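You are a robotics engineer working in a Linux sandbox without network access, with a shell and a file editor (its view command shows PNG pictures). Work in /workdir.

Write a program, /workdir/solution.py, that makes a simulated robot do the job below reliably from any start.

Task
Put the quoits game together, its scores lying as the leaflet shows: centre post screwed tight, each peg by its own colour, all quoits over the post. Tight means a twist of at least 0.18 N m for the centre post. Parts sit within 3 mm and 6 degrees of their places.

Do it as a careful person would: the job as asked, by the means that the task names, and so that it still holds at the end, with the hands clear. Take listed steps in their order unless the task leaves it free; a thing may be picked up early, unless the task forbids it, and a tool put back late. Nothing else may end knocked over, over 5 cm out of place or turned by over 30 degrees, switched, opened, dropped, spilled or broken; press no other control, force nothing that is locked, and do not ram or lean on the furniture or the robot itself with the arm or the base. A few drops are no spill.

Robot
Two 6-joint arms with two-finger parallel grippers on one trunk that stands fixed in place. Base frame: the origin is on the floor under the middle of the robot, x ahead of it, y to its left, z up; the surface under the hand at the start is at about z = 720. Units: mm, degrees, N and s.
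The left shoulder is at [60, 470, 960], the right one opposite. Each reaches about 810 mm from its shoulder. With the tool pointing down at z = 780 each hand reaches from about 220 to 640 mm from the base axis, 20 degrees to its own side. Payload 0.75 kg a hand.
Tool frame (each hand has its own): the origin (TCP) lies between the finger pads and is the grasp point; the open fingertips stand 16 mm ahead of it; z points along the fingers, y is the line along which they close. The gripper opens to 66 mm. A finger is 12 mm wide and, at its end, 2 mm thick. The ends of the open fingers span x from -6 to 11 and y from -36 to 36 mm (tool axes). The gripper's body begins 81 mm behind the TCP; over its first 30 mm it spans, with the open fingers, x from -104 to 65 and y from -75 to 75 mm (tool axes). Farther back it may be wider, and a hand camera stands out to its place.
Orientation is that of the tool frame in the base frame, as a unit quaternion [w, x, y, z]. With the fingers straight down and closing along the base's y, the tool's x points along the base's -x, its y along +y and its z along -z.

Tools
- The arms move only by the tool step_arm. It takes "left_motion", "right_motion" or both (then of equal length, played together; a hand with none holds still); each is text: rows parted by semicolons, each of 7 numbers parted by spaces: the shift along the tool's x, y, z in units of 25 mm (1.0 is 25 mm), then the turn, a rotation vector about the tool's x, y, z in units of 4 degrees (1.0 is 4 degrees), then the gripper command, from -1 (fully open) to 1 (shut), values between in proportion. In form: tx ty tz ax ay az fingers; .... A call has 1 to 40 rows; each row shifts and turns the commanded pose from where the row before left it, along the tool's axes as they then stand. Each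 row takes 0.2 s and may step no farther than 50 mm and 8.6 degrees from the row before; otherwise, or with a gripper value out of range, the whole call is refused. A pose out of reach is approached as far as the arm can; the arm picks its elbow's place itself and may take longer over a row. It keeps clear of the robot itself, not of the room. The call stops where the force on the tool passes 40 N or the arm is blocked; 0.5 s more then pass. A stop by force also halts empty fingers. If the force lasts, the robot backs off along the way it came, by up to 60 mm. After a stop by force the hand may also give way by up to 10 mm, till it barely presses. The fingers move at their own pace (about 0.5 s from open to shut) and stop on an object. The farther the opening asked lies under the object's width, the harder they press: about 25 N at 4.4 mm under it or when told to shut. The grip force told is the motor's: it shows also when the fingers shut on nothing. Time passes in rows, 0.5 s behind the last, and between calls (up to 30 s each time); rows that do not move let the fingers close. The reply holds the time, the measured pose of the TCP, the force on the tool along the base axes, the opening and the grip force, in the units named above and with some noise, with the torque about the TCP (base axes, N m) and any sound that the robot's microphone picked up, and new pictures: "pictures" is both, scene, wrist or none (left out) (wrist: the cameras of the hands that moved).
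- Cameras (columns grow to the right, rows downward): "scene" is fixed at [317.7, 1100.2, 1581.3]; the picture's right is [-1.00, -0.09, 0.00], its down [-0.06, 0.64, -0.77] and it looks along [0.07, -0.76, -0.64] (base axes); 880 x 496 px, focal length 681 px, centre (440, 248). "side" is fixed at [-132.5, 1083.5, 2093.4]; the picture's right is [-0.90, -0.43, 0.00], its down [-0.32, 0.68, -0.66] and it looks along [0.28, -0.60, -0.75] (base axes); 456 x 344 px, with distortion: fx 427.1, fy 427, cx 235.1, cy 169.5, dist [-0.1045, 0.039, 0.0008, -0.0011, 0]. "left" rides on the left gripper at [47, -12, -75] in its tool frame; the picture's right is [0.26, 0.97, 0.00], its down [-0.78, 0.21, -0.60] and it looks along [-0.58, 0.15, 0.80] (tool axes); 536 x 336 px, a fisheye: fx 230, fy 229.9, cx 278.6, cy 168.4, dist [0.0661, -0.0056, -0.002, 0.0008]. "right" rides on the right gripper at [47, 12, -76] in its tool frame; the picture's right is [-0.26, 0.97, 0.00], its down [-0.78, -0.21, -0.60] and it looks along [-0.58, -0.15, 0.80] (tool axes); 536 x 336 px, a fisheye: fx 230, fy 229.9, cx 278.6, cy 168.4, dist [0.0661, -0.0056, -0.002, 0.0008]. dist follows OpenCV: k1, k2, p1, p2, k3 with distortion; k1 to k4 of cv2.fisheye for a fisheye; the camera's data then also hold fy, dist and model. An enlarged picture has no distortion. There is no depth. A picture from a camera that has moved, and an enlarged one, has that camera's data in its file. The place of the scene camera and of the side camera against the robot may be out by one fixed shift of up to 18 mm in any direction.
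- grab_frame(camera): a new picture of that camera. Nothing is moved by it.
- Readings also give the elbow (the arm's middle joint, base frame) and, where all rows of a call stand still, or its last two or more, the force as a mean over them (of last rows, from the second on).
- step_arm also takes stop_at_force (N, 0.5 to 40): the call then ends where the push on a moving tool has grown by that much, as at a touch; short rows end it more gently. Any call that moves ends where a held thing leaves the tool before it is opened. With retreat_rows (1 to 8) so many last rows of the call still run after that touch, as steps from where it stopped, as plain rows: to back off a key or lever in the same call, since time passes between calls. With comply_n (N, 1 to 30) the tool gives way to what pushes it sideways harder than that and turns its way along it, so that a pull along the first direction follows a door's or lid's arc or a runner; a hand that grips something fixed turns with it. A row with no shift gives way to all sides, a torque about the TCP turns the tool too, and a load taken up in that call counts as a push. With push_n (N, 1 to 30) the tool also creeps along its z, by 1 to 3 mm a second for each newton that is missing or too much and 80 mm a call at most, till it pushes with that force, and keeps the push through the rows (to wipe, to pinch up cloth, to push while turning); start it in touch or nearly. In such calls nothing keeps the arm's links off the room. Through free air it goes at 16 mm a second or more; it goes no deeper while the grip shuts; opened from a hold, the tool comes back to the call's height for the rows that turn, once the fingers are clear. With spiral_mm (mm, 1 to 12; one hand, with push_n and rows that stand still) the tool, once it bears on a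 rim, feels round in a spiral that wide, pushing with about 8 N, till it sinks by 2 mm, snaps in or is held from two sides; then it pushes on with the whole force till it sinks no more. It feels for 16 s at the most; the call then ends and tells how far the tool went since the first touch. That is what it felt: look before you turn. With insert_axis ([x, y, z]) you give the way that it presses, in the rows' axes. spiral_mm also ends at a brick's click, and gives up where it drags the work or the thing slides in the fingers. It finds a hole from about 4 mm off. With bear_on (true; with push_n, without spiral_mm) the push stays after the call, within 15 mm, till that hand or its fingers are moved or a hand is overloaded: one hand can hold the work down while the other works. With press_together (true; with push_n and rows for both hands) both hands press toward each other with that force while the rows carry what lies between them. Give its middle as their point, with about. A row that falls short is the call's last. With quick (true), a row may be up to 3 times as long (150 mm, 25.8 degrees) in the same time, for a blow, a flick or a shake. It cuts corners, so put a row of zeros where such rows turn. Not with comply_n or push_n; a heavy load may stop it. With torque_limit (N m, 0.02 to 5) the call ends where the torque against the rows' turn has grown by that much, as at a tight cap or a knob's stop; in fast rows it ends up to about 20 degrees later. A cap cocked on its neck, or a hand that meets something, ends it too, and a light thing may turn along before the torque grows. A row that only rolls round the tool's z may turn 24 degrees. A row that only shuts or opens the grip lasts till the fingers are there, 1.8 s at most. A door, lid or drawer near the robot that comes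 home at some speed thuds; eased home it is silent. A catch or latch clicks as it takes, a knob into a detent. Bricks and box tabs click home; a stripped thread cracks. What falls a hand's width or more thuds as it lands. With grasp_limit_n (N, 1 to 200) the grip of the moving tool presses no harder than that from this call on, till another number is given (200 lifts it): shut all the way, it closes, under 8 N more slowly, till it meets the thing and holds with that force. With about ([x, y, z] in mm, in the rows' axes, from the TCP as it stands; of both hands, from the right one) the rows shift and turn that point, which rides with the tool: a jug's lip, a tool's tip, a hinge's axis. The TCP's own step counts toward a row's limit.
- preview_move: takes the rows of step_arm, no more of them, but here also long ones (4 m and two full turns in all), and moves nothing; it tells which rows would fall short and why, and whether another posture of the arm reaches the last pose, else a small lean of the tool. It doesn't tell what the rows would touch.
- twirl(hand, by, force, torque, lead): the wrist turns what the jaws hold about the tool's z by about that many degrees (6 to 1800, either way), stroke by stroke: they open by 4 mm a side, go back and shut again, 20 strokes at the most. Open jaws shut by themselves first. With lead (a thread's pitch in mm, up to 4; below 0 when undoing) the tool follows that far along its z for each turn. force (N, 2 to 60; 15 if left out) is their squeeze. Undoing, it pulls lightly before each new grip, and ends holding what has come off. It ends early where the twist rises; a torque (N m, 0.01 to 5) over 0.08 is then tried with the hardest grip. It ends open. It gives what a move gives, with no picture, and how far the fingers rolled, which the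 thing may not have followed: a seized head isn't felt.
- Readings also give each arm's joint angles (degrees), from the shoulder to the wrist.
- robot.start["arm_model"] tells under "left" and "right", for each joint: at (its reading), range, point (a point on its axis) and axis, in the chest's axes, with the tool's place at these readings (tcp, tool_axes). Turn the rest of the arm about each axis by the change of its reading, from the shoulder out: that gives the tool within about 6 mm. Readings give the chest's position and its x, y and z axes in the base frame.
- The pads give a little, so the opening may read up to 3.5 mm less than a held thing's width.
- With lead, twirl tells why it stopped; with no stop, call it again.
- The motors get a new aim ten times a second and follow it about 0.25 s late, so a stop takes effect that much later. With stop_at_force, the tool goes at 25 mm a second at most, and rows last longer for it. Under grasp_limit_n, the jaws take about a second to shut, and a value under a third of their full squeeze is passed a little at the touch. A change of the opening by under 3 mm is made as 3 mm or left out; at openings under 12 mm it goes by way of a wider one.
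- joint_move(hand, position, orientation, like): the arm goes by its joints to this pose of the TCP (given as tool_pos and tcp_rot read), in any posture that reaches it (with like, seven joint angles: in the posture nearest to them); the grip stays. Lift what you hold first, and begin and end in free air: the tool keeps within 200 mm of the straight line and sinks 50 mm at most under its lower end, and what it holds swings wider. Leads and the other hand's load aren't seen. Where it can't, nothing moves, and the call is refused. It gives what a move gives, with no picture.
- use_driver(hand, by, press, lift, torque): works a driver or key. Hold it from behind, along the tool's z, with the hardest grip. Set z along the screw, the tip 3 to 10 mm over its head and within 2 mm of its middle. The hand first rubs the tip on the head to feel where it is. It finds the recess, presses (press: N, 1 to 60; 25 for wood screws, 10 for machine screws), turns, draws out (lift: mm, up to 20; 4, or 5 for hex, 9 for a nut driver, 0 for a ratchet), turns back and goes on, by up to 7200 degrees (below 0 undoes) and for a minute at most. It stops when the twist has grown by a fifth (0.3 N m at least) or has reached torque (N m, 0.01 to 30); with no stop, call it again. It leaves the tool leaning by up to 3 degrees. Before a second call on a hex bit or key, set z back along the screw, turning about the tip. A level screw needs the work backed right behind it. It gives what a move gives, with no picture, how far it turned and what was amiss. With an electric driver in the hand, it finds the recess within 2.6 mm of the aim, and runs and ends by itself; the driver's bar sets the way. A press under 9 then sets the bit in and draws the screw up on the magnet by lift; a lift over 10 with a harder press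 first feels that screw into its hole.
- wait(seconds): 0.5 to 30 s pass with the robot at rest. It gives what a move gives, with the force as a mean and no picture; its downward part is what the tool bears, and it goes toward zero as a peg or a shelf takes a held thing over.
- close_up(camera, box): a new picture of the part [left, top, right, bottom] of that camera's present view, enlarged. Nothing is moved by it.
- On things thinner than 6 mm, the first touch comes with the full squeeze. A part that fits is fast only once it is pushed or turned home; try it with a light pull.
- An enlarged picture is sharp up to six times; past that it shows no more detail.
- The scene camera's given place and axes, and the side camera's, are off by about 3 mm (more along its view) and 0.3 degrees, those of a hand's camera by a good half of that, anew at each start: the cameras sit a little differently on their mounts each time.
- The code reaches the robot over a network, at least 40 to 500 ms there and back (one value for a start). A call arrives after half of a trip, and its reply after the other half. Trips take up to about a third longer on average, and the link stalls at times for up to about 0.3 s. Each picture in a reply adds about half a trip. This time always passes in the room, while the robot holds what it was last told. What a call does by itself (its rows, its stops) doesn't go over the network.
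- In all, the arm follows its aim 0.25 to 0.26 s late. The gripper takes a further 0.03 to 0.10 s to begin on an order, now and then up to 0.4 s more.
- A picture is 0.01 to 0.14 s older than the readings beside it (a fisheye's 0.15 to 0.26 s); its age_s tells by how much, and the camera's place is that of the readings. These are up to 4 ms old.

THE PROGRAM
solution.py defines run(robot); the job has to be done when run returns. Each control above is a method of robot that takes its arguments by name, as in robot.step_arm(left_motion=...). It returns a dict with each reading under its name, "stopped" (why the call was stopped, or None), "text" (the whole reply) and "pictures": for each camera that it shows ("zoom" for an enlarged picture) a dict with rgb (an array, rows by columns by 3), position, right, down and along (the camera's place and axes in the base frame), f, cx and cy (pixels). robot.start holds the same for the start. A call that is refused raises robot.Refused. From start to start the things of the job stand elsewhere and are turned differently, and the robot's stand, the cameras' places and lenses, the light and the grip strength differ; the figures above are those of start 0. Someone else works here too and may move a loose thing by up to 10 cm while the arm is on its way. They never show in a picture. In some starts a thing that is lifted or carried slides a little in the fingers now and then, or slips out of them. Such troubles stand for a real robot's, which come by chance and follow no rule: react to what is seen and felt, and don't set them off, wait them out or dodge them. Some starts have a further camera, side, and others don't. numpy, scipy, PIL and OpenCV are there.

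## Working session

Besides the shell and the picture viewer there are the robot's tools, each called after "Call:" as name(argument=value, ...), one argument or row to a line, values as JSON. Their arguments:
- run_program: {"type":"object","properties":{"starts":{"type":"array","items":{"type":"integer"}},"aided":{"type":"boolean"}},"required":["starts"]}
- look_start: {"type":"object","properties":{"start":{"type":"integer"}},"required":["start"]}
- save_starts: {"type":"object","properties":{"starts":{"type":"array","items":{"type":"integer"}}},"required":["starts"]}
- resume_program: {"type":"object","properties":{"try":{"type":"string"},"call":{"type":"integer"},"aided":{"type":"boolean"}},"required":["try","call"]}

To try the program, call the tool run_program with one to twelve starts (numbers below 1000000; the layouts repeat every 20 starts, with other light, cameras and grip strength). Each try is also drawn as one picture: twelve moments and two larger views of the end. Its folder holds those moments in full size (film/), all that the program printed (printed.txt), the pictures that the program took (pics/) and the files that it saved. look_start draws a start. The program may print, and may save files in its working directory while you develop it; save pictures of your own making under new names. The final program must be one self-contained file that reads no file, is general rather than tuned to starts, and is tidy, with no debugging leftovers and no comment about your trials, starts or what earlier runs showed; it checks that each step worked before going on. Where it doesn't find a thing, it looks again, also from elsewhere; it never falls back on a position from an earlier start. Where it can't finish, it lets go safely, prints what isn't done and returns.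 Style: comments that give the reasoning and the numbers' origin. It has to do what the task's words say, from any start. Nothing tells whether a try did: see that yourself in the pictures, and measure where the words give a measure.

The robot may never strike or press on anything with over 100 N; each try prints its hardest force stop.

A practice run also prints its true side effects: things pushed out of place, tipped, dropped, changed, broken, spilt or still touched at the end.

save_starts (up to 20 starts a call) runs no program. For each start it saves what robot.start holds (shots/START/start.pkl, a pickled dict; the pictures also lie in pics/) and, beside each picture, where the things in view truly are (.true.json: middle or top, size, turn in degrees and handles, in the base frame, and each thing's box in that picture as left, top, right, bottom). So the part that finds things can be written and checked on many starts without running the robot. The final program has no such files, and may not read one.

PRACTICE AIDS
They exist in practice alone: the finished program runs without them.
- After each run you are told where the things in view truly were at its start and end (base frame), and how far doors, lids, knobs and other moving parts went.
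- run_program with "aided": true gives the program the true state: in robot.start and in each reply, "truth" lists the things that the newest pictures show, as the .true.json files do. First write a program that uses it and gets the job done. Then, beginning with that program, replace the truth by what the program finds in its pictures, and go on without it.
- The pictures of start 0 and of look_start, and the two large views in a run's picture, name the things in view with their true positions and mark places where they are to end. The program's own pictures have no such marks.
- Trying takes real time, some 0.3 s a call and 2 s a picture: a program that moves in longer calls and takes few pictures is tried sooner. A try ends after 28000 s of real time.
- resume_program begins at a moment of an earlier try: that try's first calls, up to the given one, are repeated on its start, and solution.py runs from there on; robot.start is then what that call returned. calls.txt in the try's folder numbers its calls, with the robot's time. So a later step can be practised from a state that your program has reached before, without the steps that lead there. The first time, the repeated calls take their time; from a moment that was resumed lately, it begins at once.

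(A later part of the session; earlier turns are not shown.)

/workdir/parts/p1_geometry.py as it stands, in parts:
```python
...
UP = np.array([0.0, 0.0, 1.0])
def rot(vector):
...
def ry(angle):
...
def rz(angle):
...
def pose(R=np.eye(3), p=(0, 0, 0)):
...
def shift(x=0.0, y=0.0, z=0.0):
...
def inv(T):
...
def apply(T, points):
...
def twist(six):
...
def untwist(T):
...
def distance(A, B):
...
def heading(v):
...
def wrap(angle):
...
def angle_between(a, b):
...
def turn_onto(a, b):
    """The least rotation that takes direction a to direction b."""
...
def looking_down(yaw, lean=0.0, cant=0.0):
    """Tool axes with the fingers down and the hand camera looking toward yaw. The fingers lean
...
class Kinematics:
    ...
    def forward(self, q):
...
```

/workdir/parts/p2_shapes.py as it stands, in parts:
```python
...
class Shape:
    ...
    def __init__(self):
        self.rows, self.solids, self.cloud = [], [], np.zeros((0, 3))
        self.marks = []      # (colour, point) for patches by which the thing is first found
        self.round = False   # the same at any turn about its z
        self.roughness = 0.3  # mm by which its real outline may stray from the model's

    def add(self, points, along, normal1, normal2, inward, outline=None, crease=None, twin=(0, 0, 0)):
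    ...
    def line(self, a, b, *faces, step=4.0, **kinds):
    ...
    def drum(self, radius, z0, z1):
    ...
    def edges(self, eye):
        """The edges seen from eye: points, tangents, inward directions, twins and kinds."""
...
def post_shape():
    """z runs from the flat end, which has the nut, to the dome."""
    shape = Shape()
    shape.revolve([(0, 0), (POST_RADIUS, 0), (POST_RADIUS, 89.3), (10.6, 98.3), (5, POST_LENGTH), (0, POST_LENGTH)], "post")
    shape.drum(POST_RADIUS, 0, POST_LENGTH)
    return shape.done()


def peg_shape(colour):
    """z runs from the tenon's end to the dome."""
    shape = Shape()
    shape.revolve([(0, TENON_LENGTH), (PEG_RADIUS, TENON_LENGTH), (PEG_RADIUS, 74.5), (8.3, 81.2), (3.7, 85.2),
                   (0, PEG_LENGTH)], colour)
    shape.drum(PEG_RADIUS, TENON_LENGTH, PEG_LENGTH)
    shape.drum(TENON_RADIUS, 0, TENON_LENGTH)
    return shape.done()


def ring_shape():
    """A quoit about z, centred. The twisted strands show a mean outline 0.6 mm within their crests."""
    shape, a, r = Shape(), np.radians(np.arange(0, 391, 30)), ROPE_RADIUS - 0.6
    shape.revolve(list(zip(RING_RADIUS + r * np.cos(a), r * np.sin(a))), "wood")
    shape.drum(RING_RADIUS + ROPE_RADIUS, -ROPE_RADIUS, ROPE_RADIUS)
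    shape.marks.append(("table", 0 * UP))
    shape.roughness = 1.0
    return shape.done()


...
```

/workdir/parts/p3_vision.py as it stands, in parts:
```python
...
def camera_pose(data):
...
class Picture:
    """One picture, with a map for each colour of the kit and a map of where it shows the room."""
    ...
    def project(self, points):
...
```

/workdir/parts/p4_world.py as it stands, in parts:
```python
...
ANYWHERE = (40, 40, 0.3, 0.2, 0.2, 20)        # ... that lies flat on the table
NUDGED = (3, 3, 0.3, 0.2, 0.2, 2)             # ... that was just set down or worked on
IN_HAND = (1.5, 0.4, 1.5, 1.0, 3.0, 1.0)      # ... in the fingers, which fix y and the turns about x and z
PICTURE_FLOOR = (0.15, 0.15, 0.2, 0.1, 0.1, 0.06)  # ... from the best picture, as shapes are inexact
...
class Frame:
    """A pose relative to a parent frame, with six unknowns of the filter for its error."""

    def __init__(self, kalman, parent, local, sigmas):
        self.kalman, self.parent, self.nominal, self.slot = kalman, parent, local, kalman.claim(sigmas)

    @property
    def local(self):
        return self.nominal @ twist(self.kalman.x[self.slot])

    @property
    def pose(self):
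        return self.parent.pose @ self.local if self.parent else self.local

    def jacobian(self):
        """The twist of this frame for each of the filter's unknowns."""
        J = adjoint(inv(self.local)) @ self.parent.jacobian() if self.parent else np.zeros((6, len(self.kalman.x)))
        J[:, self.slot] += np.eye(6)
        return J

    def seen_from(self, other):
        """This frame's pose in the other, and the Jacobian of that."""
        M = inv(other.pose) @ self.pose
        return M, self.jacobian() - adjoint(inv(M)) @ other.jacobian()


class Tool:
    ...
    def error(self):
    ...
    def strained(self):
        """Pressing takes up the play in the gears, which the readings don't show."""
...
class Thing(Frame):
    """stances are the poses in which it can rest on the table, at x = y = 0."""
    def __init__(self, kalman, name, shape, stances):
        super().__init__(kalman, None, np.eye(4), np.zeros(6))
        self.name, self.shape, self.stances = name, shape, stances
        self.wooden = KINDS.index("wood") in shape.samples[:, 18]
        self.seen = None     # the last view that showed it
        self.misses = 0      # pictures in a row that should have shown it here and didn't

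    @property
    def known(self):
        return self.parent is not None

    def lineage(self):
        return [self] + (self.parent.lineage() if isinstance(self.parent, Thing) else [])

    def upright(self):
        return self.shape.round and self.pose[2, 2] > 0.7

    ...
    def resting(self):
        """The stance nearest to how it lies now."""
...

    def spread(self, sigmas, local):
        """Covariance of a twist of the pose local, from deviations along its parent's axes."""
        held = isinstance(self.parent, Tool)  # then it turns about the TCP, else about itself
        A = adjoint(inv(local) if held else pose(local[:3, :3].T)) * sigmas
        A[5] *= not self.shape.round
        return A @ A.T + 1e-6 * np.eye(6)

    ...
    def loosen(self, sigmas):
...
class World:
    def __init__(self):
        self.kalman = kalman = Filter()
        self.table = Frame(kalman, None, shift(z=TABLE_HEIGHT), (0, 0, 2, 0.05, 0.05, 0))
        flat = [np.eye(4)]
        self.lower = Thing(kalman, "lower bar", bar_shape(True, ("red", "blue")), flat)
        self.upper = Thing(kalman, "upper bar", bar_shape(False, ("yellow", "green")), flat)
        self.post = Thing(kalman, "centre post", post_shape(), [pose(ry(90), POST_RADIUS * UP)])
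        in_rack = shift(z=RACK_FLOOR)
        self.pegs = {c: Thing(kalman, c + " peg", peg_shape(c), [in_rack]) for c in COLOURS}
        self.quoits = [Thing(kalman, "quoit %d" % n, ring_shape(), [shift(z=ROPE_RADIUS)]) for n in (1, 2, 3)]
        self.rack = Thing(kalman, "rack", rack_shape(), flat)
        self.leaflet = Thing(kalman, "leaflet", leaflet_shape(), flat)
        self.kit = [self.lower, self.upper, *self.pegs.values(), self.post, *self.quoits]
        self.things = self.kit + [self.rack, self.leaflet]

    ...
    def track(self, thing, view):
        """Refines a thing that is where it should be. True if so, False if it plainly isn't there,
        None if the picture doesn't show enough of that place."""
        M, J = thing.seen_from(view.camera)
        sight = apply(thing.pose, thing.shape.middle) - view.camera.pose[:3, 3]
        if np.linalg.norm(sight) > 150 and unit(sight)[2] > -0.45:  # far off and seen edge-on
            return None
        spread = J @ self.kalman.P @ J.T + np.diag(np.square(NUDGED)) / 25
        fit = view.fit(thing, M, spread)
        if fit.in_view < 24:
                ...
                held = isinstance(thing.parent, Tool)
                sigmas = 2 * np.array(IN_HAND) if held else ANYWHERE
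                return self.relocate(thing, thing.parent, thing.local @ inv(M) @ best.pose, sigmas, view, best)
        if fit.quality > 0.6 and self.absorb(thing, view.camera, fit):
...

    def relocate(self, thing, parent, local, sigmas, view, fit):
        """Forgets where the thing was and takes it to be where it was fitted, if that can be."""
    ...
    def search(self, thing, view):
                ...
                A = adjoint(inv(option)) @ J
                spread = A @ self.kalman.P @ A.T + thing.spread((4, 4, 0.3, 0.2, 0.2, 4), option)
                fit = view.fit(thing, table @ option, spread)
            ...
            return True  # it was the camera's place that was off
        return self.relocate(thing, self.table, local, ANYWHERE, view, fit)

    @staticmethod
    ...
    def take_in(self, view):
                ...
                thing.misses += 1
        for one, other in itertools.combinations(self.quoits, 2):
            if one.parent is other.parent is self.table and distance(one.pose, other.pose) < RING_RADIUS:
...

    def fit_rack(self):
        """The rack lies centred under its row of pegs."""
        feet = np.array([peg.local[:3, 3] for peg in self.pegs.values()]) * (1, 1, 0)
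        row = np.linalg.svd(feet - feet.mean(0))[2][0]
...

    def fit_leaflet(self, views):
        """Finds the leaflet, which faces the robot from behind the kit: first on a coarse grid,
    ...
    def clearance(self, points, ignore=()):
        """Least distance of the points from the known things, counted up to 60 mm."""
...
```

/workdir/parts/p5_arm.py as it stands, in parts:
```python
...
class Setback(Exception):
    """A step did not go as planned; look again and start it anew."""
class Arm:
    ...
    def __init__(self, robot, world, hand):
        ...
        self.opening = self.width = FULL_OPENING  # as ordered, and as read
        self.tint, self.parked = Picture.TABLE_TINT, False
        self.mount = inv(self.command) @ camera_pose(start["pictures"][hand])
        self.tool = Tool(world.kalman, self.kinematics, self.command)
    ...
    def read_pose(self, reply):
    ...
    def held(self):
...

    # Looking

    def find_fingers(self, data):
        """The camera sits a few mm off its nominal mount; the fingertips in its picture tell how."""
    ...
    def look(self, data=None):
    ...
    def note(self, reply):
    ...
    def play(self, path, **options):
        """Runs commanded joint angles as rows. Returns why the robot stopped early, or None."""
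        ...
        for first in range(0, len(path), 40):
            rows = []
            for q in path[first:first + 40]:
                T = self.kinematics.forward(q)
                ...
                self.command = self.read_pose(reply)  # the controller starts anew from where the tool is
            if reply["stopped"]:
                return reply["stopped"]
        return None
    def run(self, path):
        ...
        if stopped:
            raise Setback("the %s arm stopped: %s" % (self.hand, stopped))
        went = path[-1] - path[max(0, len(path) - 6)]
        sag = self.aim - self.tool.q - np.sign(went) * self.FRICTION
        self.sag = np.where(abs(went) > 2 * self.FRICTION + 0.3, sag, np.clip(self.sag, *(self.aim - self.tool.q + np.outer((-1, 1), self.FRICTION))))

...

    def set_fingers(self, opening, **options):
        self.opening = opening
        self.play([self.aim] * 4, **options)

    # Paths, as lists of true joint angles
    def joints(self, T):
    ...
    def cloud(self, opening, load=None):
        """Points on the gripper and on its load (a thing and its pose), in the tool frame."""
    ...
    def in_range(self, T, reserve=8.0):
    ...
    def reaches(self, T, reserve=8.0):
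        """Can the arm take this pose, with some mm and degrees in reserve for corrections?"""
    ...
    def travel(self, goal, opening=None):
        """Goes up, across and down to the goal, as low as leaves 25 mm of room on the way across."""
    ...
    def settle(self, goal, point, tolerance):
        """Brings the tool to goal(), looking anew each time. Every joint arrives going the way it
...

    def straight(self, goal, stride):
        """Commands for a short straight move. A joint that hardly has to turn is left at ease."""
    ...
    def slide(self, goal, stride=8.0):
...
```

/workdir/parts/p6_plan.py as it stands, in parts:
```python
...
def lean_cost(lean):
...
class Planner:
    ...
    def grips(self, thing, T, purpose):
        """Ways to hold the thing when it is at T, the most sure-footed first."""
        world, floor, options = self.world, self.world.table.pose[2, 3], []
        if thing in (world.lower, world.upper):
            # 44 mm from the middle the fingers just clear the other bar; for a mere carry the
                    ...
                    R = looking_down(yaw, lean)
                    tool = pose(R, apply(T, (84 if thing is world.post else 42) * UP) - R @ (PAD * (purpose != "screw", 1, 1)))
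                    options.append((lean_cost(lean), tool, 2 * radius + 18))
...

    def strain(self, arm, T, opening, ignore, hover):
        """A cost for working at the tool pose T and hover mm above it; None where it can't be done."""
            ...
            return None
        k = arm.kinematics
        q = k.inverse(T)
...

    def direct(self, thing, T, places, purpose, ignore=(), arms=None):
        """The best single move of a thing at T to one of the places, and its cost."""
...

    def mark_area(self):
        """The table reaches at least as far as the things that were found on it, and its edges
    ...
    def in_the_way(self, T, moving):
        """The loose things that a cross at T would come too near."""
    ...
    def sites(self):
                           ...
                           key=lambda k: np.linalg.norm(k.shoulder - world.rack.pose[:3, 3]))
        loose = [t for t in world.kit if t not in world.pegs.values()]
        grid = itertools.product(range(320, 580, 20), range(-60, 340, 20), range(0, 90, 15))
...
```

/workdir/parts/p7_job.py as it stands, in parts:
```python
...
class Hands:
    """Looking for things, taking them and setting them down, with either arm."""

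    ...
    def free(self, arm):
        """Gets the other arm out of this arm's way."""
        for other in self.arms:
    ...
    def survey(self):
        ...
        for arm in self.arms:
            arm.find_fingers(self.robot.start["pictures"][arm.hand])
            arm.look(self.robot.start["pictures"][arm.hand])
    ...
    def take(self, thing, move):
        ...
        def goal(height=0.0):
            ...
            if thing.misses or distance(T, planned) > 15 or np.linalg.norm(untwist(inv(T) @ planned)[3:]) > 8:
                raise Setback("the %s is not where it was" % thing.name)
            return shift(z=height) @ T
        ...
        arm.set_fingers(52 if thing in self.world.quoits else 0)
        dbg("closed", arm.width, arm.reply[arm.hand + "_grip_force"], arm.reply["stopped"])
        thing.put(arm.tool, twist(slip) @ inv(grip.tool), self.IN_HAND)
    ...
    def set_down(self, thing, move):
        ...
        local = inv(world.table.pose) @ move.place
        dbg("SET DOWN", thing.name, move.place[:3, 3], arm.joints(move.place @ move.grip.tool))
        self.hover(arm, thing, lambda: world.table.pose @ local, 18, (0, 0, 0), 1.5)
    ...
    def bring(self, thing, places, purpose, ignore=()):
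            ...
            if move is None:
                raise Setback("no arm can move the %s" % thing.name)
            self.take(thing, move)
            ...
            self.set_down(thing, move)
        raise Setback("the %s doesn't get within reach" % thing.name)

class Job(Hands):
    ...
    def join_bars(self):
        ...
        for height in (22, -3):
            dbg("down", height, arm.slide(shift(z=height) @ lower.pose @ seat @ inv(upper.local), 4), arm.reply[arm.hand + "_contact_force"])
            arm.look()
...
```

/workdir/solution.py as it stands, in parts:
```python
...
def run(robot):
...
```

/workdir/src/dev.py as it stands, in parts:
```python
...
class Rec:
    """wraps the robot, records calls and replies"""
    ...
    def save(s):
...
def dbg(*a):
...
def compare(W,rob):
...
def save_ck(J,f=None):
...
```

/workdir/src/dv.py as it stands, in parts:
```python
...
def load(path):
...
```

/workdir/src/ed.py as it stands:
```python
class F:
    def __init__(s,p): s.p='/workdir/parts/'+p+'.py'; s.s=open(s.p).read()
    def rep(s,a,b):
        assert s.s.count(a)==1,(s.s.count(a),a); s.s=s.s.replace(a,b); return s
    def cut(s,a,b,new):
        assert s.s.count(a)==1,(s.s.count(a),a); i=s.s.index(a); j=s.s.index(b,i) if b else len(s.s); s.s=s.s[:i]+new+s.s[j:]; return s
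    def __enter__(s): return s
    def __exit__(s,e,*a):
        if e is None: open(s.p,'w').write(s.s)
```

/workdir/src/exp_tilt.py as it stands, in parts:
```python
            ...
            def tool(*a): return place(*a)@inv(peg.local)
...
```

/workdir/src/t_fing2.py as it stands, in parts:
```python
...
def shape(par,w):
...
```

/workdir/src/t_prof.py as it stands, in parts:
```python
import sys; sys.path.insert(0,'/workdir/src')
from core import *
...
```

```bash
cd /workdir; cp -r parts parts_bak1; cat > /tmp/e.py <<'EOF'
import sys; sys.path.insert(0,'/workdir/src')
from ed import F
with F('p2_shapes') as f:
    f.rep('''        self.round = False   # the same at any turn about its z
''','''        self.round = False   # the same at any turn about its z
        self.girth = BAR_WIDTH  # how far apart the fingers stand when they hold it
''')
    f.rep('''    shape.drum(POST_RADIUS, 0, POST_LENGTH)
''','''    shape.drum(POST_RADIUS, 0, POST_LENGTH)
    shape.girth = 2 * POST_RADIUS
''')
    f.rep('''    shape.drum(TENON_RADIUS, 0, TENON_LENGTH)
''','''    shape.drum(TENON_RADIUS, 0, TENON_LENGTH)
    shape.girth = 2 * PEG_RADIUS
''')
    f.rep('''    shape.roughness = 1.0
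''','''    shape.roughness = 1.0
    shape.girth = 43.0  # it is held from within: the 54 mm hole less both fingers' ends
''')
with F('p4_world') as f:
    f.rep('''NUDGED = (3, 3, 0.3, 0.2, 0.2, 2)             # ... that was just set down or worked on
''','''FALLEN = (40, 40, 10, 10, 10, 20)             # ... that fell, perhaps onto something
NUDGED = (3, 3, 0.3, 0.2, 0.2, 2)             # ... that was just set down or worked on
''')
    f.rep('''    """A pose relative to a parent frame, with six unknowns of the filter for its error."""

''','''    """A pose relative to a parent frame, with six unknowns of the filter for its error."""

    name, misses = "table", 0

''')
    f.rep('''        self.misses = 0      # pictures in a row that should have shown it here and didn't

    @property
    def known(self):
        return self.parent is not None
''','''        self.misses = 0      # pictures in a row that should have shown it here and didn't
        self.fallen = False

    @property
    def known(self):
        return self.parent is not None

    @property
    def missing(self):
        return not self.known or self.misses > 0
''')
    f.rep('''    def spread(self, sigmas, local):''','''    def levelled(self, T):
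        """The pose T, turned so that it lies level or stands plumb."""
        axis = T[:3, 2]
        lying = self.shape.round and abs(axis[2]) < 0.7
        return pose(turn_onto(axis, axis * (1, 1, 0) if lying else UP) @ T[:3, :3], T[:3, 3])

    def spread(self, sigmas, local):''')
    f.rep('''        in_rack = shift(z=RACK_FLOOR)
        self.pegs = {c: Thing(kalman, c + " peg", peg_shape(c), [in_rack]) for c in COLOURS}
''','''        self.pegs = [Thing(kalman, c + " peg", peg_shape(c), [shift(z=RACK_FLOOR)]) for c in COLOURS]
''')
    f.rep('''self.upper, *self.pegs.values(), self.post''','''self.upper, *self.pegs, self.post''')
    f.rep('''for peg in self.pegs.values()]) * (1, 1, 0)''','''for peg in self.pegs]) * (1, 1, 0)''')
    f.rep('''                sigmas = 2 * np.array(IN_HAND) if held else ANYWHERE
''','''                sigmas = 2 * np.array(IN_HAND) if held else thing.whereabouts
''')
    f.rep('''    def lineage(self):''','''    @property
    def whereabouts(self):
        return FALLEN if self.fallen else ANYWHERE

    def lineage(self):''')
    f.rep('''thing.spread((4, 4, 0.3, 0.2, 0.2, 4), option)''','''thing.spread(np.minimum(thing.whereabouts, (4, 4, 6, 6, 6, 4)), option)''')
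    f.rep('''        return self.relocate(thing, self.table, local, ANYWHERE, view, fit)
''','''        return self.relocate(thing, self.table, local, thing.whereabouts, view, fit)

    def lose(self, thing):
        """The thing has left the fingers or its seat. It is first sought below where it was."""
        if thing in self.pegs and len(thing.stances) == 1:
            thing.stances.append(pose(ry(90), PEG_RADIUS * UP))
        below = shift(*(inv(self.table.pose) @ thing.pose)[:2, 3]) @ pose(rz(heading(thing.pose[:, 0])))
        thing.put(self.table, below @ thing.stances[0], NUDGED)
        thing.misses, thing.fallen = 1, True
''')
    f.rep('''        for one, other in itertools.combinations(self.quoits, 2):''','''        if self.upper.parent is self.lower and self.lower.seen is not view:  # either bar vouches for the cross
            self.lower.misses = 0 if self.upper.seen is view else max(self.lower.misses, self.upper.misses)
        for one, other in itertools.combinations(self.quoits, 2):''')
with F('p5_arm') as f:
    f.rep('''        self.tint, self.parked = Picture.TABLE_TINT, False
''','''        self.grip = None               # the hold that the fingers have, or were last told to take
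        self.tint, self.parked = Picture.TABLE_TINT, False
''')
    f.rep('''    # Looking

''','''    def holds(self, thing):
        """The pads give, so the opening reads up to 3.5 mm less than the thing is wide."""
        return -5.5 < self.width - thing.shape.girth < 3

    # Looking

''')
    f.cut('''            rows = []
            for q in path[first:first + 40]:''','''            if reply["stopped"]:
                return''','''            poses = [self.command] + [self.kinematics.forward(q) for q in path[first:first + 40]]
            rows = [(*untwist(inv(A) @ B) / np.repeat([25, 4], 3), grip) for A, B in zip(poses, poses[1:])]
            motion = "; ".join(" ".join("%.6f" % v for v in row) for row in rows)
            try:
                reply = self.note(self.robot.step_arm(**{self.hand + "_motion": motion}, **options))
            except self.robot.Refused as why:
                raise Setback("a move was refused: %s" % why) from None
            # After a stop the controller starts anew from where the tool is.
            self.command = self.read_pose(reply) if reply["stopped"] else poses[-1]
''')
    f.rep('''            raise Setback("the %s arm stopped: %s" % (self.hand, stopped))
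''','''            raise Setback("the %s arm stopped: %s" % (self.hand, stopped))
        if self.held and not self.holds(self.held):
            raise Setback("the %s slipped out" % self.held.name)
''')
    f.rep('''    def set_fingers(self, opening, **options):
        self.opening = opening
        self.play([self.aim] * 4, **options)
''','''    def set_fingers(self, opening):
        self.opening = opening
        self.play([self.aim] * 4)

    def release(self):
        self.set_fingers(self.grip.opening)
        self.grip = None
''')
    f.cut('''    def straight(self, goal, stride):''',None,'''    def slide(self, goals, stride=8.0):
        """Short straight moves through the goals. A joint that hardly has to turn is left at ease."""
        commands = []
        for A, B in zip([self.pose] + goals, goals):
            path = self.line(A, B, stride)
            commands += self.commands(path + path[-1:], np.clip((path[-1] - self.joints(A)) / 0.4, -1, 1))
        self.run(commands)

    def lift(self, height, stride=10.0):
        self.slide([shift(z=height) @ self.pose], stride)

    def press(self, force, point):
        """Leans straight down on a point of the tool frame: each joint is commanded as far ahead
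        of where it stands as it gives under that force. No force takes the load off again."""
        heights = [apply(self.kinematics.forward(self.tool.q + self.tool.error + 0.01 * e), point)[2] for e in np.eye(6)]
        levers = (apply(self.pose, point)[2] - np.array(heights)) / np.radians(0.01) / 1000
        self.play(list(np.linspace(self.aim, self.tool.q + self.sag + force * levers / self.STIFFNESS, 6)[1:]))
        self.tool.strained()

    def roll(self, angle, pace, **options):
        """Turns the last joint alone to that angle, pace degrees a row."""
        goal = np.append(self.aim[:5], angle)
        return self.play(list(np.linspace(self.aim, goal, int(abs(angle - self.aim[5]) / pace) + 2)[1:]) + [goal], **options)
''')
with F('p6_plan') as f:
    f.rep('''        world, floor, options = self.world, self.world.table.pose[2, 3], []
''','''        world, T, options = self.world, thing.levelled(T), []
        floor = apply(T, thing.shape.cloud)[:, 2].min()
''')
    f.rep('''(84 if thing is world.post else 42)''','''(72 if thing is world.post else 42)''')
    f.cut('''    def strain(self''','''        k = arm.kinematics''','''    def strain(self, arm, T, opening, thing, hover, near=()):
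        """A cost for handling the thing at the tool pose T and hover mm above it; None where it
        can't be done. The fingers, but not the gripper's body, may come close to what is in near."""
        if not (arm.reaches(T) and arm.reaches(shift(z=hover) @ T, 4.0)):
            return None
        points = apply(T, arm.cloud(opening))
        body = points[arm.cloud(opening)[:, 2] < -40]
        room = min(self.world.clearance(np.vstack([points, points + hover * UP]), [thing, *near]),
                   body[:, 2].min() - self.world.table.pose[2, 3])
        if room < 4 or (near and self.world.clearance(body, [thing]) < 4):
            return None
''')
    f.cut('''    def direct(self''','''    def mark_area''','''    def direct(self, thing, places, purpose, near=(), T=None):
        """The cost of the best single move of the thing to one of the places, and that move. It
        starts from T, or else from where the thing is, which may be in a hand."""
        holder = next((arm for arm in self.arms if arm.held is thing and T is None), None)
        T = thing.pose if T is None else T
        if holder:
            grip = Grip(0, inv(thing.local), holder.grip.opening)
            options = [(grip, holder)] * bool(purpose != "screw" or grip.tool[2, 2] < -0.99)
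        else:
            options = itertools.product(self.grips(thing, T, purpose), self.arms)
        best = np.inf, None
        for grip, arm in options:
            if grip.cost + 0.7 >= best[0]:  # no later grip can be much better
                break
            spots = [place for place in places if arm.in_range(place @ grip.tool)]
            pick = None if not spots else 0 if holder else self.strain(arm, T @ grip.tool, grip.opening, thing, 35)
            for place in spots if pick is not None and grip.cost + pick < best[0] else ():
                put = self.strain(arm, place @ grip.tool, grip.opening, thing, 45, near)
                if put is not None and grip.cost + pick + put < best[0]:
                    best = grip.cost + pick + put, Move(arm, grip, place)
        return best

    def relayed(self, thing, places, purpose, near=()):
        """The next move toward one of the places: straight there, or else to a spot on the table
        from where another grip or the other arm gets it there."""
        best, found = self.direct(thing, places, purpose, near), 0
        # A cost of 9 is as bad as handling it twice. A peg won't stand on its tenon.
        if best[0] > 9 and not (thing in self.world.pegs and thing.upright()):
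            between = (thing.pose[:3, 3] + places[0][:3, 3]) / 2
            for variants in self.spots(thing, thing.resting(), between)[:40]:
                for T in variants[:1] if thing.upright() else variants:
                    first, move = self.direct(thing, variants if thing.upright() else [T], "carry")
                    total = first + 5 + (self.direct(thing, places, purpose, near, T)[0] if move else np.inf)
                    found += total < np.inf
                    if total < best[0]:
                        best = total, move
                if found > 8:
                    break
        return best[1]

''')
    f.rep('''if t not in world.pegs.values()]''','''if t not in world.pegs]''')
EOF
python3 /tmp/e.py
cat > parts/p7_hands.py <<'EOF'
# ---------------------------------------------------------------------------------------------
# Handling the parts.
# ---------------------------------------------------------------------------------------------

class Hands:
    """Looking for things, taking them and setting them down, with either arm."""

    # Where a hand hovers to look the table over: x, y (toward its own side), yaw and lean. The
    # first four cover the arm's half of it; the rest see behind things and out to the edges.
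    STATIONS = [(330, 100, 0, -12), (370, 120, -20, 22), (370, 330, 0, 22), (330, 340, 20, -12),
                (330, 560, 50, 5), (450, 480, 10, 25), (470, 300, -80, 5), (400, 60, -70, 15), (300, 200, 90, 0)]

    def __init__(self, robot):
        self.robot, self.world = robot, World()
        self.arms = [Arm(robot, self.world, hand) for hand in ("left", "right")]
        self.planner = Planner(self.world, self.arms)

    def park(self, arm):
        if not arm.parked:
            arm.travel(pose(looking_down(0), (300, np.sign(arm.kinematics.shoulder[1]) * 540, 1000)))
            arm.parked = True

    def free(self, arm):
        """Gets the other arm out of this arm's way."""
        for other in self.arms:
            if other is not arm:
                self.park(other)

    # Finding

    def sweep(self, arm, stations, wanted=None):
        """Pictures from above, till the wanted thing is found; each with its camera's pose."""
        side, views = np.sign(arm.kinematics.shoulder[1]), []
        for x, y, yaw, lean in stations:
            if wanted and not wanted.missing:
                break
            with contextlib.suppress(Setback):  # the leaflet may stand in the way of a station
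                arm.travel(pose(looking_down(side * yaw, lean), (x, side * y, 1000)), FULL_OPENING)
                views.append((arm.look().picture, arm.camera.pose))
        self.park(arm)
        return views

    def survey(self):
        world, views = self.world, []
        for arm in self.arms:
            arm.find_fingers(self.robot.start["pictures"][arm.hand])
            arm.look(self.robot.start["pictures"][arm.hand])
        for arm in self.arms[::-1]:
            views += self.sweep(arm, self.STATIONS[:4])
        dbg("leaflet", world.fit_leaflet(views), world.leaflet.pose[:3, 3], heading(world.leaflet.pose[:, 0]))
        for thing in world.kit:
            if not self.seek(thing) and thing not in world.quoits:
                raise Setback("the %s is nowhere to be seen" % thing.name)
        world.fit_rack()
        self.planner.mark_area()

    def look_at(self, point, away, turn=0.0):
        """Points a hand camera at a point from that far away; turn asks for another side. A hand
        with a load does the looking itself, so that the load stays low."""
        options = []
        arms = [arm for arm in self.arms if arm.held] or self.arms
        for arm, yaw, lean in itertools.product(arms, range(0, 360, 30), (0, 15, -15, 30, 45)):
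            R = looking_down(yaw, lean)
            T = pose(R, point - away * R[:, 2])
            strain = self.planner.strain(arm, T, FULL_OPENING, arm.held, 0)
            if strain is not None:
                side = wrap(yaw - turn - heading(point - arm.kinematics.shoulder))
                options.append((strain + lean_cost(lean) / 3 + (side / 45) ** 2 + arm.parked, arm, T))
        for _, arm, T in sorted(options, key=lambda option: option[0])[:1]:
            self.free(arm)
            arm.travel(T, None if arm.held else FULL_OPENING)
            return arm.look()
        return None

    def seek(self, thing):
        """Looks for a missing thing: where it was, from three sides, and then all over the table."""
        for turn in (0, 90, -90):
            if thing.known and thing.missing:
                dbg("SEEK", thing.name, turn)
                self.look_at(apply(thing.pose, thing.shape.middle), 240, turn)
        for arm in sorted(self.arms, key=lambda arm: np.linalg.norm(arm.kinematics.shoulder - thing.pose[:3, 3])):
            if thing.missing and not any(other.held for other in self.arms):
                dbg("SWEEP for", thing.name, arm.hand)
                self.free(arm)
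                self.sweep(arm, self.STATIONS, thing)
        return not thing.missing

    @staticmethod
    def anchor(frame, local):
        """A function that tells the pose of a place on the frame as it is known by then. It raises
        a Setback where the frame is gone, or has moved so far that the plan may not hold."""
        planned = frame.pose @ local

        def now():
            T = frame.pose @ local
            if frame.misses or distance(T, planned) > 15 or np.linalg.norm(untwist(inv(T) @ planned)[3:]) > 10:
                raise Setback("the %s is not where it was" % frame.name)
            return T
        return now

    # Taking and setting down

    def close_on(self, arm, thing, grip):
        arm.grip = grip
        arm.set_fingers(52 if thing in self.world.quoits else 0)
        dbg("closed", arm.width, arm.reply[arm.hand + "_grip_force"], arm.reply["stopped"])
        if not arm.holds(thing):
            raise Setback("the fingers missed the %s" % thing.name)

    def reach_for(self, arm, goal, opening, height):
        """From some way above goal(), lines the open fingers up at that height and lowers them."""
        arm.look()
        arm.opening = opening
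        arm.slide([shift(z=height) @ goal()], 15)
        arm.look()
        arm.settle(lambda: shift(z=height) @ goal(), PAD, 1.3)
        arm.slide([goal()])

    def take(self, thing, move):
        arm, grip, goal = move.arm, move.grip, self.anchor(thing, move.grip.tool)
        dbg("TAKE", thing.name, arm.hand, grip.cost, untwist(grip.tool), arm.joints(goal()))
        self.free(arm)
        arm.travel(shift(z=100) @ goal(), FULL_OPENING)
        self.reach_for(arm, goal, grip.opening, 32)
        arm.look()
        arm.error(goal(), PAD)  # dev
        # The closing fingers centre the thing; along x and z it stays where it is.
        off = untwist(inv(arm.pose) @ goal()) * (1, 0, 1, 0, 1, 0)
        self.close_on(arm, thing, grip)
        thing.put(arm.tool, twist(off) @ inv(grip.tool), IN_HAND)
        thing.fallen = False
        before = thing.local  # dev
        arm.lift(45, 8)
        thing.loosen(IN_HAND)
        arm.look()
        dbg("in hand", untwist(thing.local @ inv(before)), arm.width)

    def hover(self, arm, thing, place, height, tolerance):
        """Brings the held thing to that height over place(). It may have slid on the way."""
        def goal():
            return shift(z=height) @ place() @ inv(thing.local)

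        arm.travel(shift(z=55) @ goal())
        thing.loosen(IN_HAND)
        arm.look()
        arm.slide([goal()], 15)
        arm.look()
        arm.settle(goal, thing.local[:3, 3], tolerance)
        if thing.misses:
            raise Setback("the %s has shifted in the fingers" % thing.name)

    @staticmethod
    def lower_to(arm, thing, places, stride):
        arm.slide([place @ inv(thing.local) for place in places], stride)

    def let_go(self, arm, thing, base, local, sigmas, rise=70):
        arm.release()
        thing.put(base, local, sigmas)
        arm.lift(rise)
        return arm.look()

    def set_down(self, thing, move):
        arm, table = move.arm, self.world.table
        local = inv(table.pose) @ move.place
        dbg("SET DOWN", thing.name, move.place[:3, 3], arm.joints(move.place @ move.grip.tool))
        self.hover(arm, thing, self.anchor(table, local), 18, 1.5)
        self.lower_to(arm, thing, [shift(z=-2) @ table.pose @ local], 4)
        self.let_go(arm, thing, table, local, NUDGED)

    def bring(self, thing, places, purpose, near=()):
        """Takes the thing in a grip that gets it to one of places(), by way of the table if need be."""
        self.empty_hands(keep=thing)
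        for _ in range(3):
            if not isinstance(thing.parent, Tool) and not self.seek(thing):
                raise Setback("the %s is nowhere to be seen" % thing.name)
            options = places()
            move = self.planner.relayed(thing, options, purpose, near)
            if move is None:
                raise Setback("no arm can move the %s" % thing.name)
            if move.arm.held is not thing:
                self.take(thing, move)
            if any(move.place is place for place in options):
                return move
            self.set_down(thing, move)
        raise Setback("the %s doesn't get within reach" % thing.name)

    def put_aside(self, thing):
        spots = [T for variants in self.planner.spots(thing, thing.resting(), thing.pose[:3, 3])[:8] for T in variants]
        self.set_down(thing, self.bring(thing, lambda: spots, "carry"))

    def insert_peg(self, peg, base, seat):
        """Puts the peg into the hole at the pose seat on base, and lets go only once it is home:
        let go on the rim, it would topple and roll off.

        The tenon has 0.4 mm of play a side. Where it doesn't go straight in, it is tilted so that
        its edge dips into the hole, drawn across to the far rim and raised: that finds the hole from
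        2 mm off. It tilts along the fingers' closing line, as it swings the other way."""
        purpose = "fit" if peg.upright() else "stand"
        move = self.bring(peg, lambda: turned(base.pose @ seat), purpose)
        arm, side, seat = move.arm, move.grip.tool[:3, 1], inv(base.pose) @ move.place
        hole = self.anchor(base, seat)

        def place(tilt, ahead, height):
            return hole() @ pose(rot(np.cross(UP, side) * tilt), side * ahead + height * UP)

        def depth():
            peg.loosen(IN_HAND)
            arm.look()
            dbg("   at", untwist(inv(hole()) @ peg.pose), arm.reply[arm.hand + "_contact_force"])
            return TENON_LENGTH - (inv(hole()) @ peg.pose)[2, 3]

        for tilt in (0, 12, -12, 12, -12):
            ahead = tilt / 4
            if not arm.reaches(place(tilt, 0, 25) @ inv(peg.local), 2.0):
                continue
            dbg("PLANT", tilt)
            self.hover(arm, peg, lambda: place(tilt, -ahead, 0), 25, 0.8 if tilt else 0.6)
            self.lower_to(arm, peg, [place(tilt, -ahead, 15), place(tilt, ahead, 13), place(tilt / 2, ahead * 2 / 3, 12),
                                     place(0, ahead / 3, 11)], 1.5)
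            if depth() < 2.5:
                continue
            for force in (10, 18, 24):  # a peg that the hand holds askew wedges half way
                self.lower_to(arm, peg, [place(0, 0, -1)], 2)
                arm.press(force, peg.local[:3, 3])
                arm.press(0, peg.local[:3, 3])
                if depth() > TENON_LENGTH - 2.5:
                    return self.let_go(arm, peg, base, seat, (0.5, 0.5, 4, 2, 2, 0))
        raise Setback("the %s doesn't go into its hole" % peg.name)

    def empty_hands(self, keep=None):
        for arm in self.arms:
            if arm.held in self.world.pegs and arm.held is not keep:
                self.insert_peg(arm.held, self.world.rack, self.racked[arm.held])
            elif arm.held and arm.held is not keep:
                self.put_aside(arm.held)

    def recover(self):
        """After a setback: what is still in the fingers, and where has the rest gone?"""
        world = self.world
        for arm in self.arms:
            if arm.held:
                arm.set_fingers(arm.opening)  # a stop also halts the fingers
                if not arm.holds(arm.held):
                    dbg("LOST", arm.held.name, arm.width)
                    world.lose(arm.held)
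            if arm.grip and not arm.held:
                arm.release()
        for thing in world.kit:
            if thing.parent is world.table and thing.misses and not self.seek(thing) and thing is not world.lower:
                thing.parent = None


def turned(T):
    """The places that are alike for a round thing."""
    return [T @ pose(rz(angle)) for angle in range(0, 360, 15)]
EOF
git -C /workdir status 2>/dev/null | head -1; rm parts/p7_job.py
cat > parts/p8_job.py <<'EOF'
# ---------------------------------------------------------------------------------------------
# The job, in the leaflet's order: lower bar, upper bar, post, pegs, quoits.
# ---------------------------------------------------------------------------------------------

class Job(Hands):
    TIGHT = 0.18   # N m, from the task
    STROKE = 150   # degrees to either side; the wrist rolls 180

    def __init__(self, robot):
        super().__init__(robot)
        world = self.world
        # Seen from above, the leaflet has the scores running anticlockwise red, yellow, blue, green.
        arms = {"red": (-1, 0), "yellow": (0, -1), "blue": (1, 0), "green": (0, 1)}
        self.seats = {world.upper: pose(rz(90)), world.post: shift(z=BAR_HEIGHT)}
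        for peg, colour in zip(world.pegs, COLOURS):
            self.seats[peg] = shift(*np.multiply(arms[colour], HOLE_AT), BAR_HEIGHT - TENON_LENGTH)
        self.tight = False

    def done(self, part):
        world = self.world
        if part.parent is not world.lower or part in world.quoits:
            return part.parent is world.lower
        off = inv(self.seats[part]) @ part.local
        return (np.linalg.norm(off[:3, 3]) < 3 and angle_between(off[:3, 2], UP) < 5
                and (self.tight or part is not world.post))

    def prepare_site(self):
        """Lays the lower bar where the arms reach the whole cross, and clears the room for it."""
        world, planner = self.world, self.planner
        for _ in range(3):
            sites = planner.sites()
            if not sites:
                raise Setback("there is no room for the cross")
            cost, moving, site = sites[0]
            dbg("site", cost, moving, site[:3, 3], heading(site[:, 0]))
            planner.site = site
            for thing in planner.in_the_way(site, moving):
                self.put_aside(thing)
            if not moving:
                return
            self.set_down(world.lower, self.bring(world.lower, lambda: [site @ pose(rz(a)) for a in (0, 90, 180, 270)], "carry"))

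    def join_bars(self, upper):
        lower, seat = self.world.lower, self.seats[upper]
        self.prepare_site()
        arm = self.bring(upper, lambda: [lower.pose @ seat], "fit").arm
        place = self.anchor(lower, seat)
        for _ in range(3):
            dbg("JOIN")
            # The stud enters the bar's hole 26 mm above the seat, the notches meet at 24 mm.
            self.hover(arm, upper, place, 36, 0.5)
            for height in (18, -3):
                self.lower_to(arm, upper, [shift(z=height) @ place()], 4)
                upper.loosen(IN_HAND)
                arm.look()
                dbg("   at", untwist(inv(place()) @ upper.pose), arm.reply[arm.hand + "_contact_force"])
                if (inv(place()) @ upper.pose)[2, 3] > max(height, 0) + 4:
                    break
            else:
                return self.let_go(arm, upper, lower, seat, (0.5, 0.5, 3, 1, 2, 1))
        raise Setback("the bars don't go together")

    def stand_post(self):
        """The post lies on its side, and must be held from its top to be turned."""
        world, planner, post = self.world, self.planner, self.world.post
        spots, seats = [], turned(world.lower.pose @ self.seats[post])
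        for variants in planner.spots(post, np.eye(4), post.pose[:3, 3]):
            if len(spots) < 72 and planner.direct(post, seats, "screw", T=variants[0])[0] < 3:
                spots += variants
        if not spots:
            raise Setback("there is no room to stand the post up")
        move = self.bring(post, lambda: spots, "stand")
        post.stances = [post.stances[0], np.eye(4)]
        self.set_down(post, move)

    def mount_post(self):
        """Sets the post onto the stud, whose top 9 mm go in before the thread takes."""
        lower, post = self.world.lower, self.world.post
        if not post.upright():
            self.stand_post()
            if not (self.seek(post) and post.upright()):
                raise Setback("the post fell over")
        move = self.bring(post, lambda: turned(lower.pose @ self.seats[post]), "screw")
        arm, place = move.arm, self.anchor(lower, inv(lower.pose) @ move.place)
        for _ in range(4):
            dbg("MOUNT")
            self.hover(arm, post, place, 24, 0.6)
            self.lower_to(arm, post, [shift(z=4) @ place()], 2.5)
            post.loosen(IN_HAND)
            arm.look()
            dbg("   at", untwist(inv(place()) @ post.pose), arm.reply[arm.hand + "_contact_force"])
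            if (inv(place()) @ post.pose)[2, 3] < 10:
                post.put(lower, inv(lower.pose) @ post.pose, (0.5, 0.5, 1, 1, 1, 0))
                return arm
        raise Setback("the post doesn't go onto its stud")

    def grip_post(self, arm, grip):
        """Takes the mounted post with the wrist wound back for a stroke. Shut off its axis, the
        fingers would drag the cross about."""
        lower, post = self.world.lower, self.world.post
        top = self.anchor(lower, shift(z=BAR_HEIGHT + grip.tool[2, 3]))
        start = arm.kinematics.side * -self.STROKE

        def goal():
            q = arm.joints(pose(looking_down(0), top()[:3, 3]))
            return arm.kinematics.forward(np.append(q[:5], start + arm.tool.error[5]))

        if distance(arm.pose, goal()) > 15:
            self.free(arm)
            arm.travel(shift(z=100) @ goal(), FULL_OPENING)
            self.reach_for(arm, goal, grip.opening, 45)
        else:
            arm.roll(start, 20)
            lower.loosen(NUDGED)
            post.loosen((0.3, 0.3, 1, 0.5, 0.5, 0))
            arm.look()
            offset, turn = arm.error(goal(), (0, 0, 0))
            if np.linalg.norm(offset * (1, 1, 0.25)) > 1.5 or np.linalg.norm(turn[:2]) > 2:
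                arm.lift(45)
                self.reach_for(arm, goal, grip.opening, 45)
        self.close_on(arm, post, grip)

    def screw_post(self, post):
        """Four turns take it home. The hand leans on it meanwhile, so that the cross doesn't turn along."""
        lower = self.world.lower
        if post.parent is lower:
            move = self.planner.direct(post, [post.pose], "screw", [lower, self.world.upper])[1]
            if move is None:
                raise Setback("no arm gets to the post")
            arm, grip = move.arm, move.grip
        else:
            arm = self.mount_post()
            grip = arm.grip
        grip, way, felt = grip._replace(opening=60), arm.kinematics.side, False
        for _ in range(12):
            if not arm.grip:
                self.grip_post(arm, grip)
            arm.grip = grip
            arm.press(15, (0, 0, 0))
            # Brisk strokes run it down till the twist rises. They stop late, so a slow one then
            # measures the twist; much slipping would work the post out of the fingers.
            end = arm.aim[5] + 45 * way if felt else self.STROKE * way
            limit = self.TIGHT + 0.03 if felt else 0.12
            stopped = arm.roll(end, 3 if felt else 8, torque_limit=limit)
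            dbg("stroke", felt, arm.tool.q[5], stopped, arm.reply[arm.hand + "_ft_torque"], arm.width, post.local[2, 3])
            arm.press(0, (0, 0, 0))
            arm.release()
            if stopped and "torque" not in stopped:
                raise Setback("the %s arm stopped: %s" % (arm.hand, stopped))
            if stopped and felt:
                self.tight = True
                lower.loosen(NUDGED)
                post.loosen((0.3, 0.3, 2, 0.5, 0.5, 0))
                arm.lift(70)
                return arm.look()
            felt = bool(stopped)
        raise Setback("the post doesn't get tight")

    def plant_peg(self, peg):
        self.insert_peg(peg, self.world.lower, self.seats[peg])

    def ring_post(self, quoit):
        """The fingers hold the quoit from within and straddle the post as they lower it. The palm
        would meet the post's top 10 mm short of the cross, so the first quoit falls that far."""
        world, lower = self.world, self.world.lower
        level = BAR_HEIGHT + ROPE_RADIUS * (1 + 2 * sum(q.parent is lower for q in world.quoits))
        above = max(level + 3, 42)
        move = self.bring(quoit, lambda: turned(lower.pose @ shift(z=above)), "fit", [world.post, *world.quoits])
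        arm, place = move.arm, self.anchor(lower, inv(lower.pose) @ move.place)
        dbg("RING")
        self.hover(arm, quoit, place, BAR_HEIGHT + POST_LENGTH + 20 - above, 1.2)
        self.lower_to(arm, quoit, [place()], 8)
        arm.look()
        dbg("   at", untwist(inv(place()) @ quoit.pose), arm.width)
        self.let_go(arm, quoit, lower, shift(z=level), (3, 3, 2, 3, 3, 0), 110)

    def attempt(self, step, part):
        for _ in range(6):
            if self.done(part):
                break
            try:
                dbg("STEP", part.name, self)
                self.recover()
                step(part)
                dbg("seated", part.name, untwist(inv(self.seats.get(part, np.eye(4))) @ part.local), part.misses)
            except Setback as why:
                dbg("SETBACK", why)
                print("%s: %s" % (part.name, why))
        return self.done(part)

    def assemble(self):
        world = self.world
        if self.attempt(self.join_bars, world.upper) and self.attempt(self.screw_post, world.post):
            for peg in world.pegs:
                self.attempt(self.plant_peg, peg)
            for quoit in world.quoits:
                self.attempt(self.ring_post, quoit)

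    def finish(self):
        with contextlib.suppress(Setback):
            self.recover()
            self.empty_hands()
        for arm in self.arms:
            self.park(arm)
EOF
python3 - <<'EOF'
import sys; sys.path.insert(0,'/workdir/src')
from ed import F
with F('p1_geometry') as f: f.rep('import collections\n','import collections\nimport contextlib\n')
with F('p7_hands') as f:
    f.rep('''        self.planner = Planner(self.world, self.arms)
''','''        self.planner = Planner(self.world, self.arms)
        self.racked = {}  # where each peg stood in the rack
''')
    f.rep('''        world.fit_rack()
''','''        world.fit_rack()
        self.racked = {peg: inv(world.rack.pose) @ peg.pose for peg in world.pegs}
''')
EOF
grep -n "side" parts/p1_geometry.py | head; python3 -c "
import pickle;s=pickle.load(open('shots/3/start.pkl','rb'))
for h in ('left','right'): print(h,s['arm_model'][h]['axis'][0],s['arm_model'][h]['range'])"
```

```text
102:    toward yaw by lean, and sideways (about the tool's x) by cant."""
115:        self.side = np.sign(model["axis"][0][2])  # the left arm's waist and rolls count backward
119:        forward = rz(self.side * at[0])[:, 0]
125:        waist = rz(self.side * q[0])
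127:        hand = fore @ rx(self.side * q[3]) @ ry(q[4]) @ rx(self.side * q[5])
149:        return np.array([self.side * azimuth, rise - self.crank, bend + self.crank,
150:                         self.side * roll, pitch, self.side * spin])
left [0.0, 0.0, -1.0] [[-175.0, 175.0], [-104.0, 70.0], [0.0, 0.0], [2.0, 178.0], [-175.0, 175.0], [-105.0, 126.0], [-175.0, 175.0]]
right [0.0, 0.0, 1.0] [[-175.0, 175.0], [-104.0, 70.0], [0.0, 0.0], [2.0, 178.0], [-175.0, 175.0], [-105.0, 126.0], [-175.0, 175.0]]
```

```bash
cd /workdir; ls parts; sed -i 's/the wrist rolls 180/the wrist rolls 175/' parts/p8_job.py; python3 -c "
import sys; sys.path.insert(0,'src'); import dev; print('ok', dev.Job, dev.Arm.press)"; grep -n "pegs.values\|pegs\[" parts/* src/*.py
```

```text
p1_geometry.py
p2_shapes.py
p3_vision.py
p4_world.py
p5_arm.py
p6_plan.py
p7_hands.py
p8_job.py
ok <class 'core.Job'> <function Arm.press at 0x7f0ffb7fc400>
src/exp_tilt.py:12:        peg=W.pegs[colour]
```

```bash
cd /workdir; cat > solution.py <<'EOF'
import sys; sys.path.insert(0,'/workdir/src')
from dev import *
def run(robot):
    rob=Rec(robot)
    try: go(rob)
    finally: rob.save()
def go(rob):
    J=Job(rob); J.survey(); save_ck(J,'ck_survey.pkl'); dbg('calls',rob.n); W=J.world
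    rob.truth=rob.start['truth']; compare(W,rob)
    d=rob.start['pictures']['scene']; C=camera_pose(d); P=Picture(d)
    corners=apply(W.leaflet.pose,[(LEAFLET_DEPTH,210,LEAFLET_HEIGHT),(LEAFLET_DEPTH,-210,LEAFLET_HEIGHT),(0,-210,0),(0,210,0)])
    px=P.project(apply(inv(C),corners)); lo=np.maximum(px.min(0)-12,0); hi=np.minimum(px.max(0)+12,np.array(d['rgb'].shape[1::-1])-1)
    z=rob.close_up(camera='scene',box=[int(lo[0]),int(lo[1]),int(hi[0]),int(hi[1])])['pictures']['zoom']
    q=Picture(z).project(apply(inv(camera_pose(z)),corners)).astype('f4')
    H=cv2.getPerspectiveTransform(q,np.array([(20,20),(650,20),(650,512),(20,512)],'f4'))
    cv2.imwrite('leaf.png',cv2.warpPerspective(z['rgb'][...,::-1],H,(670,532)))
EOF
```

```text
(no output)
```

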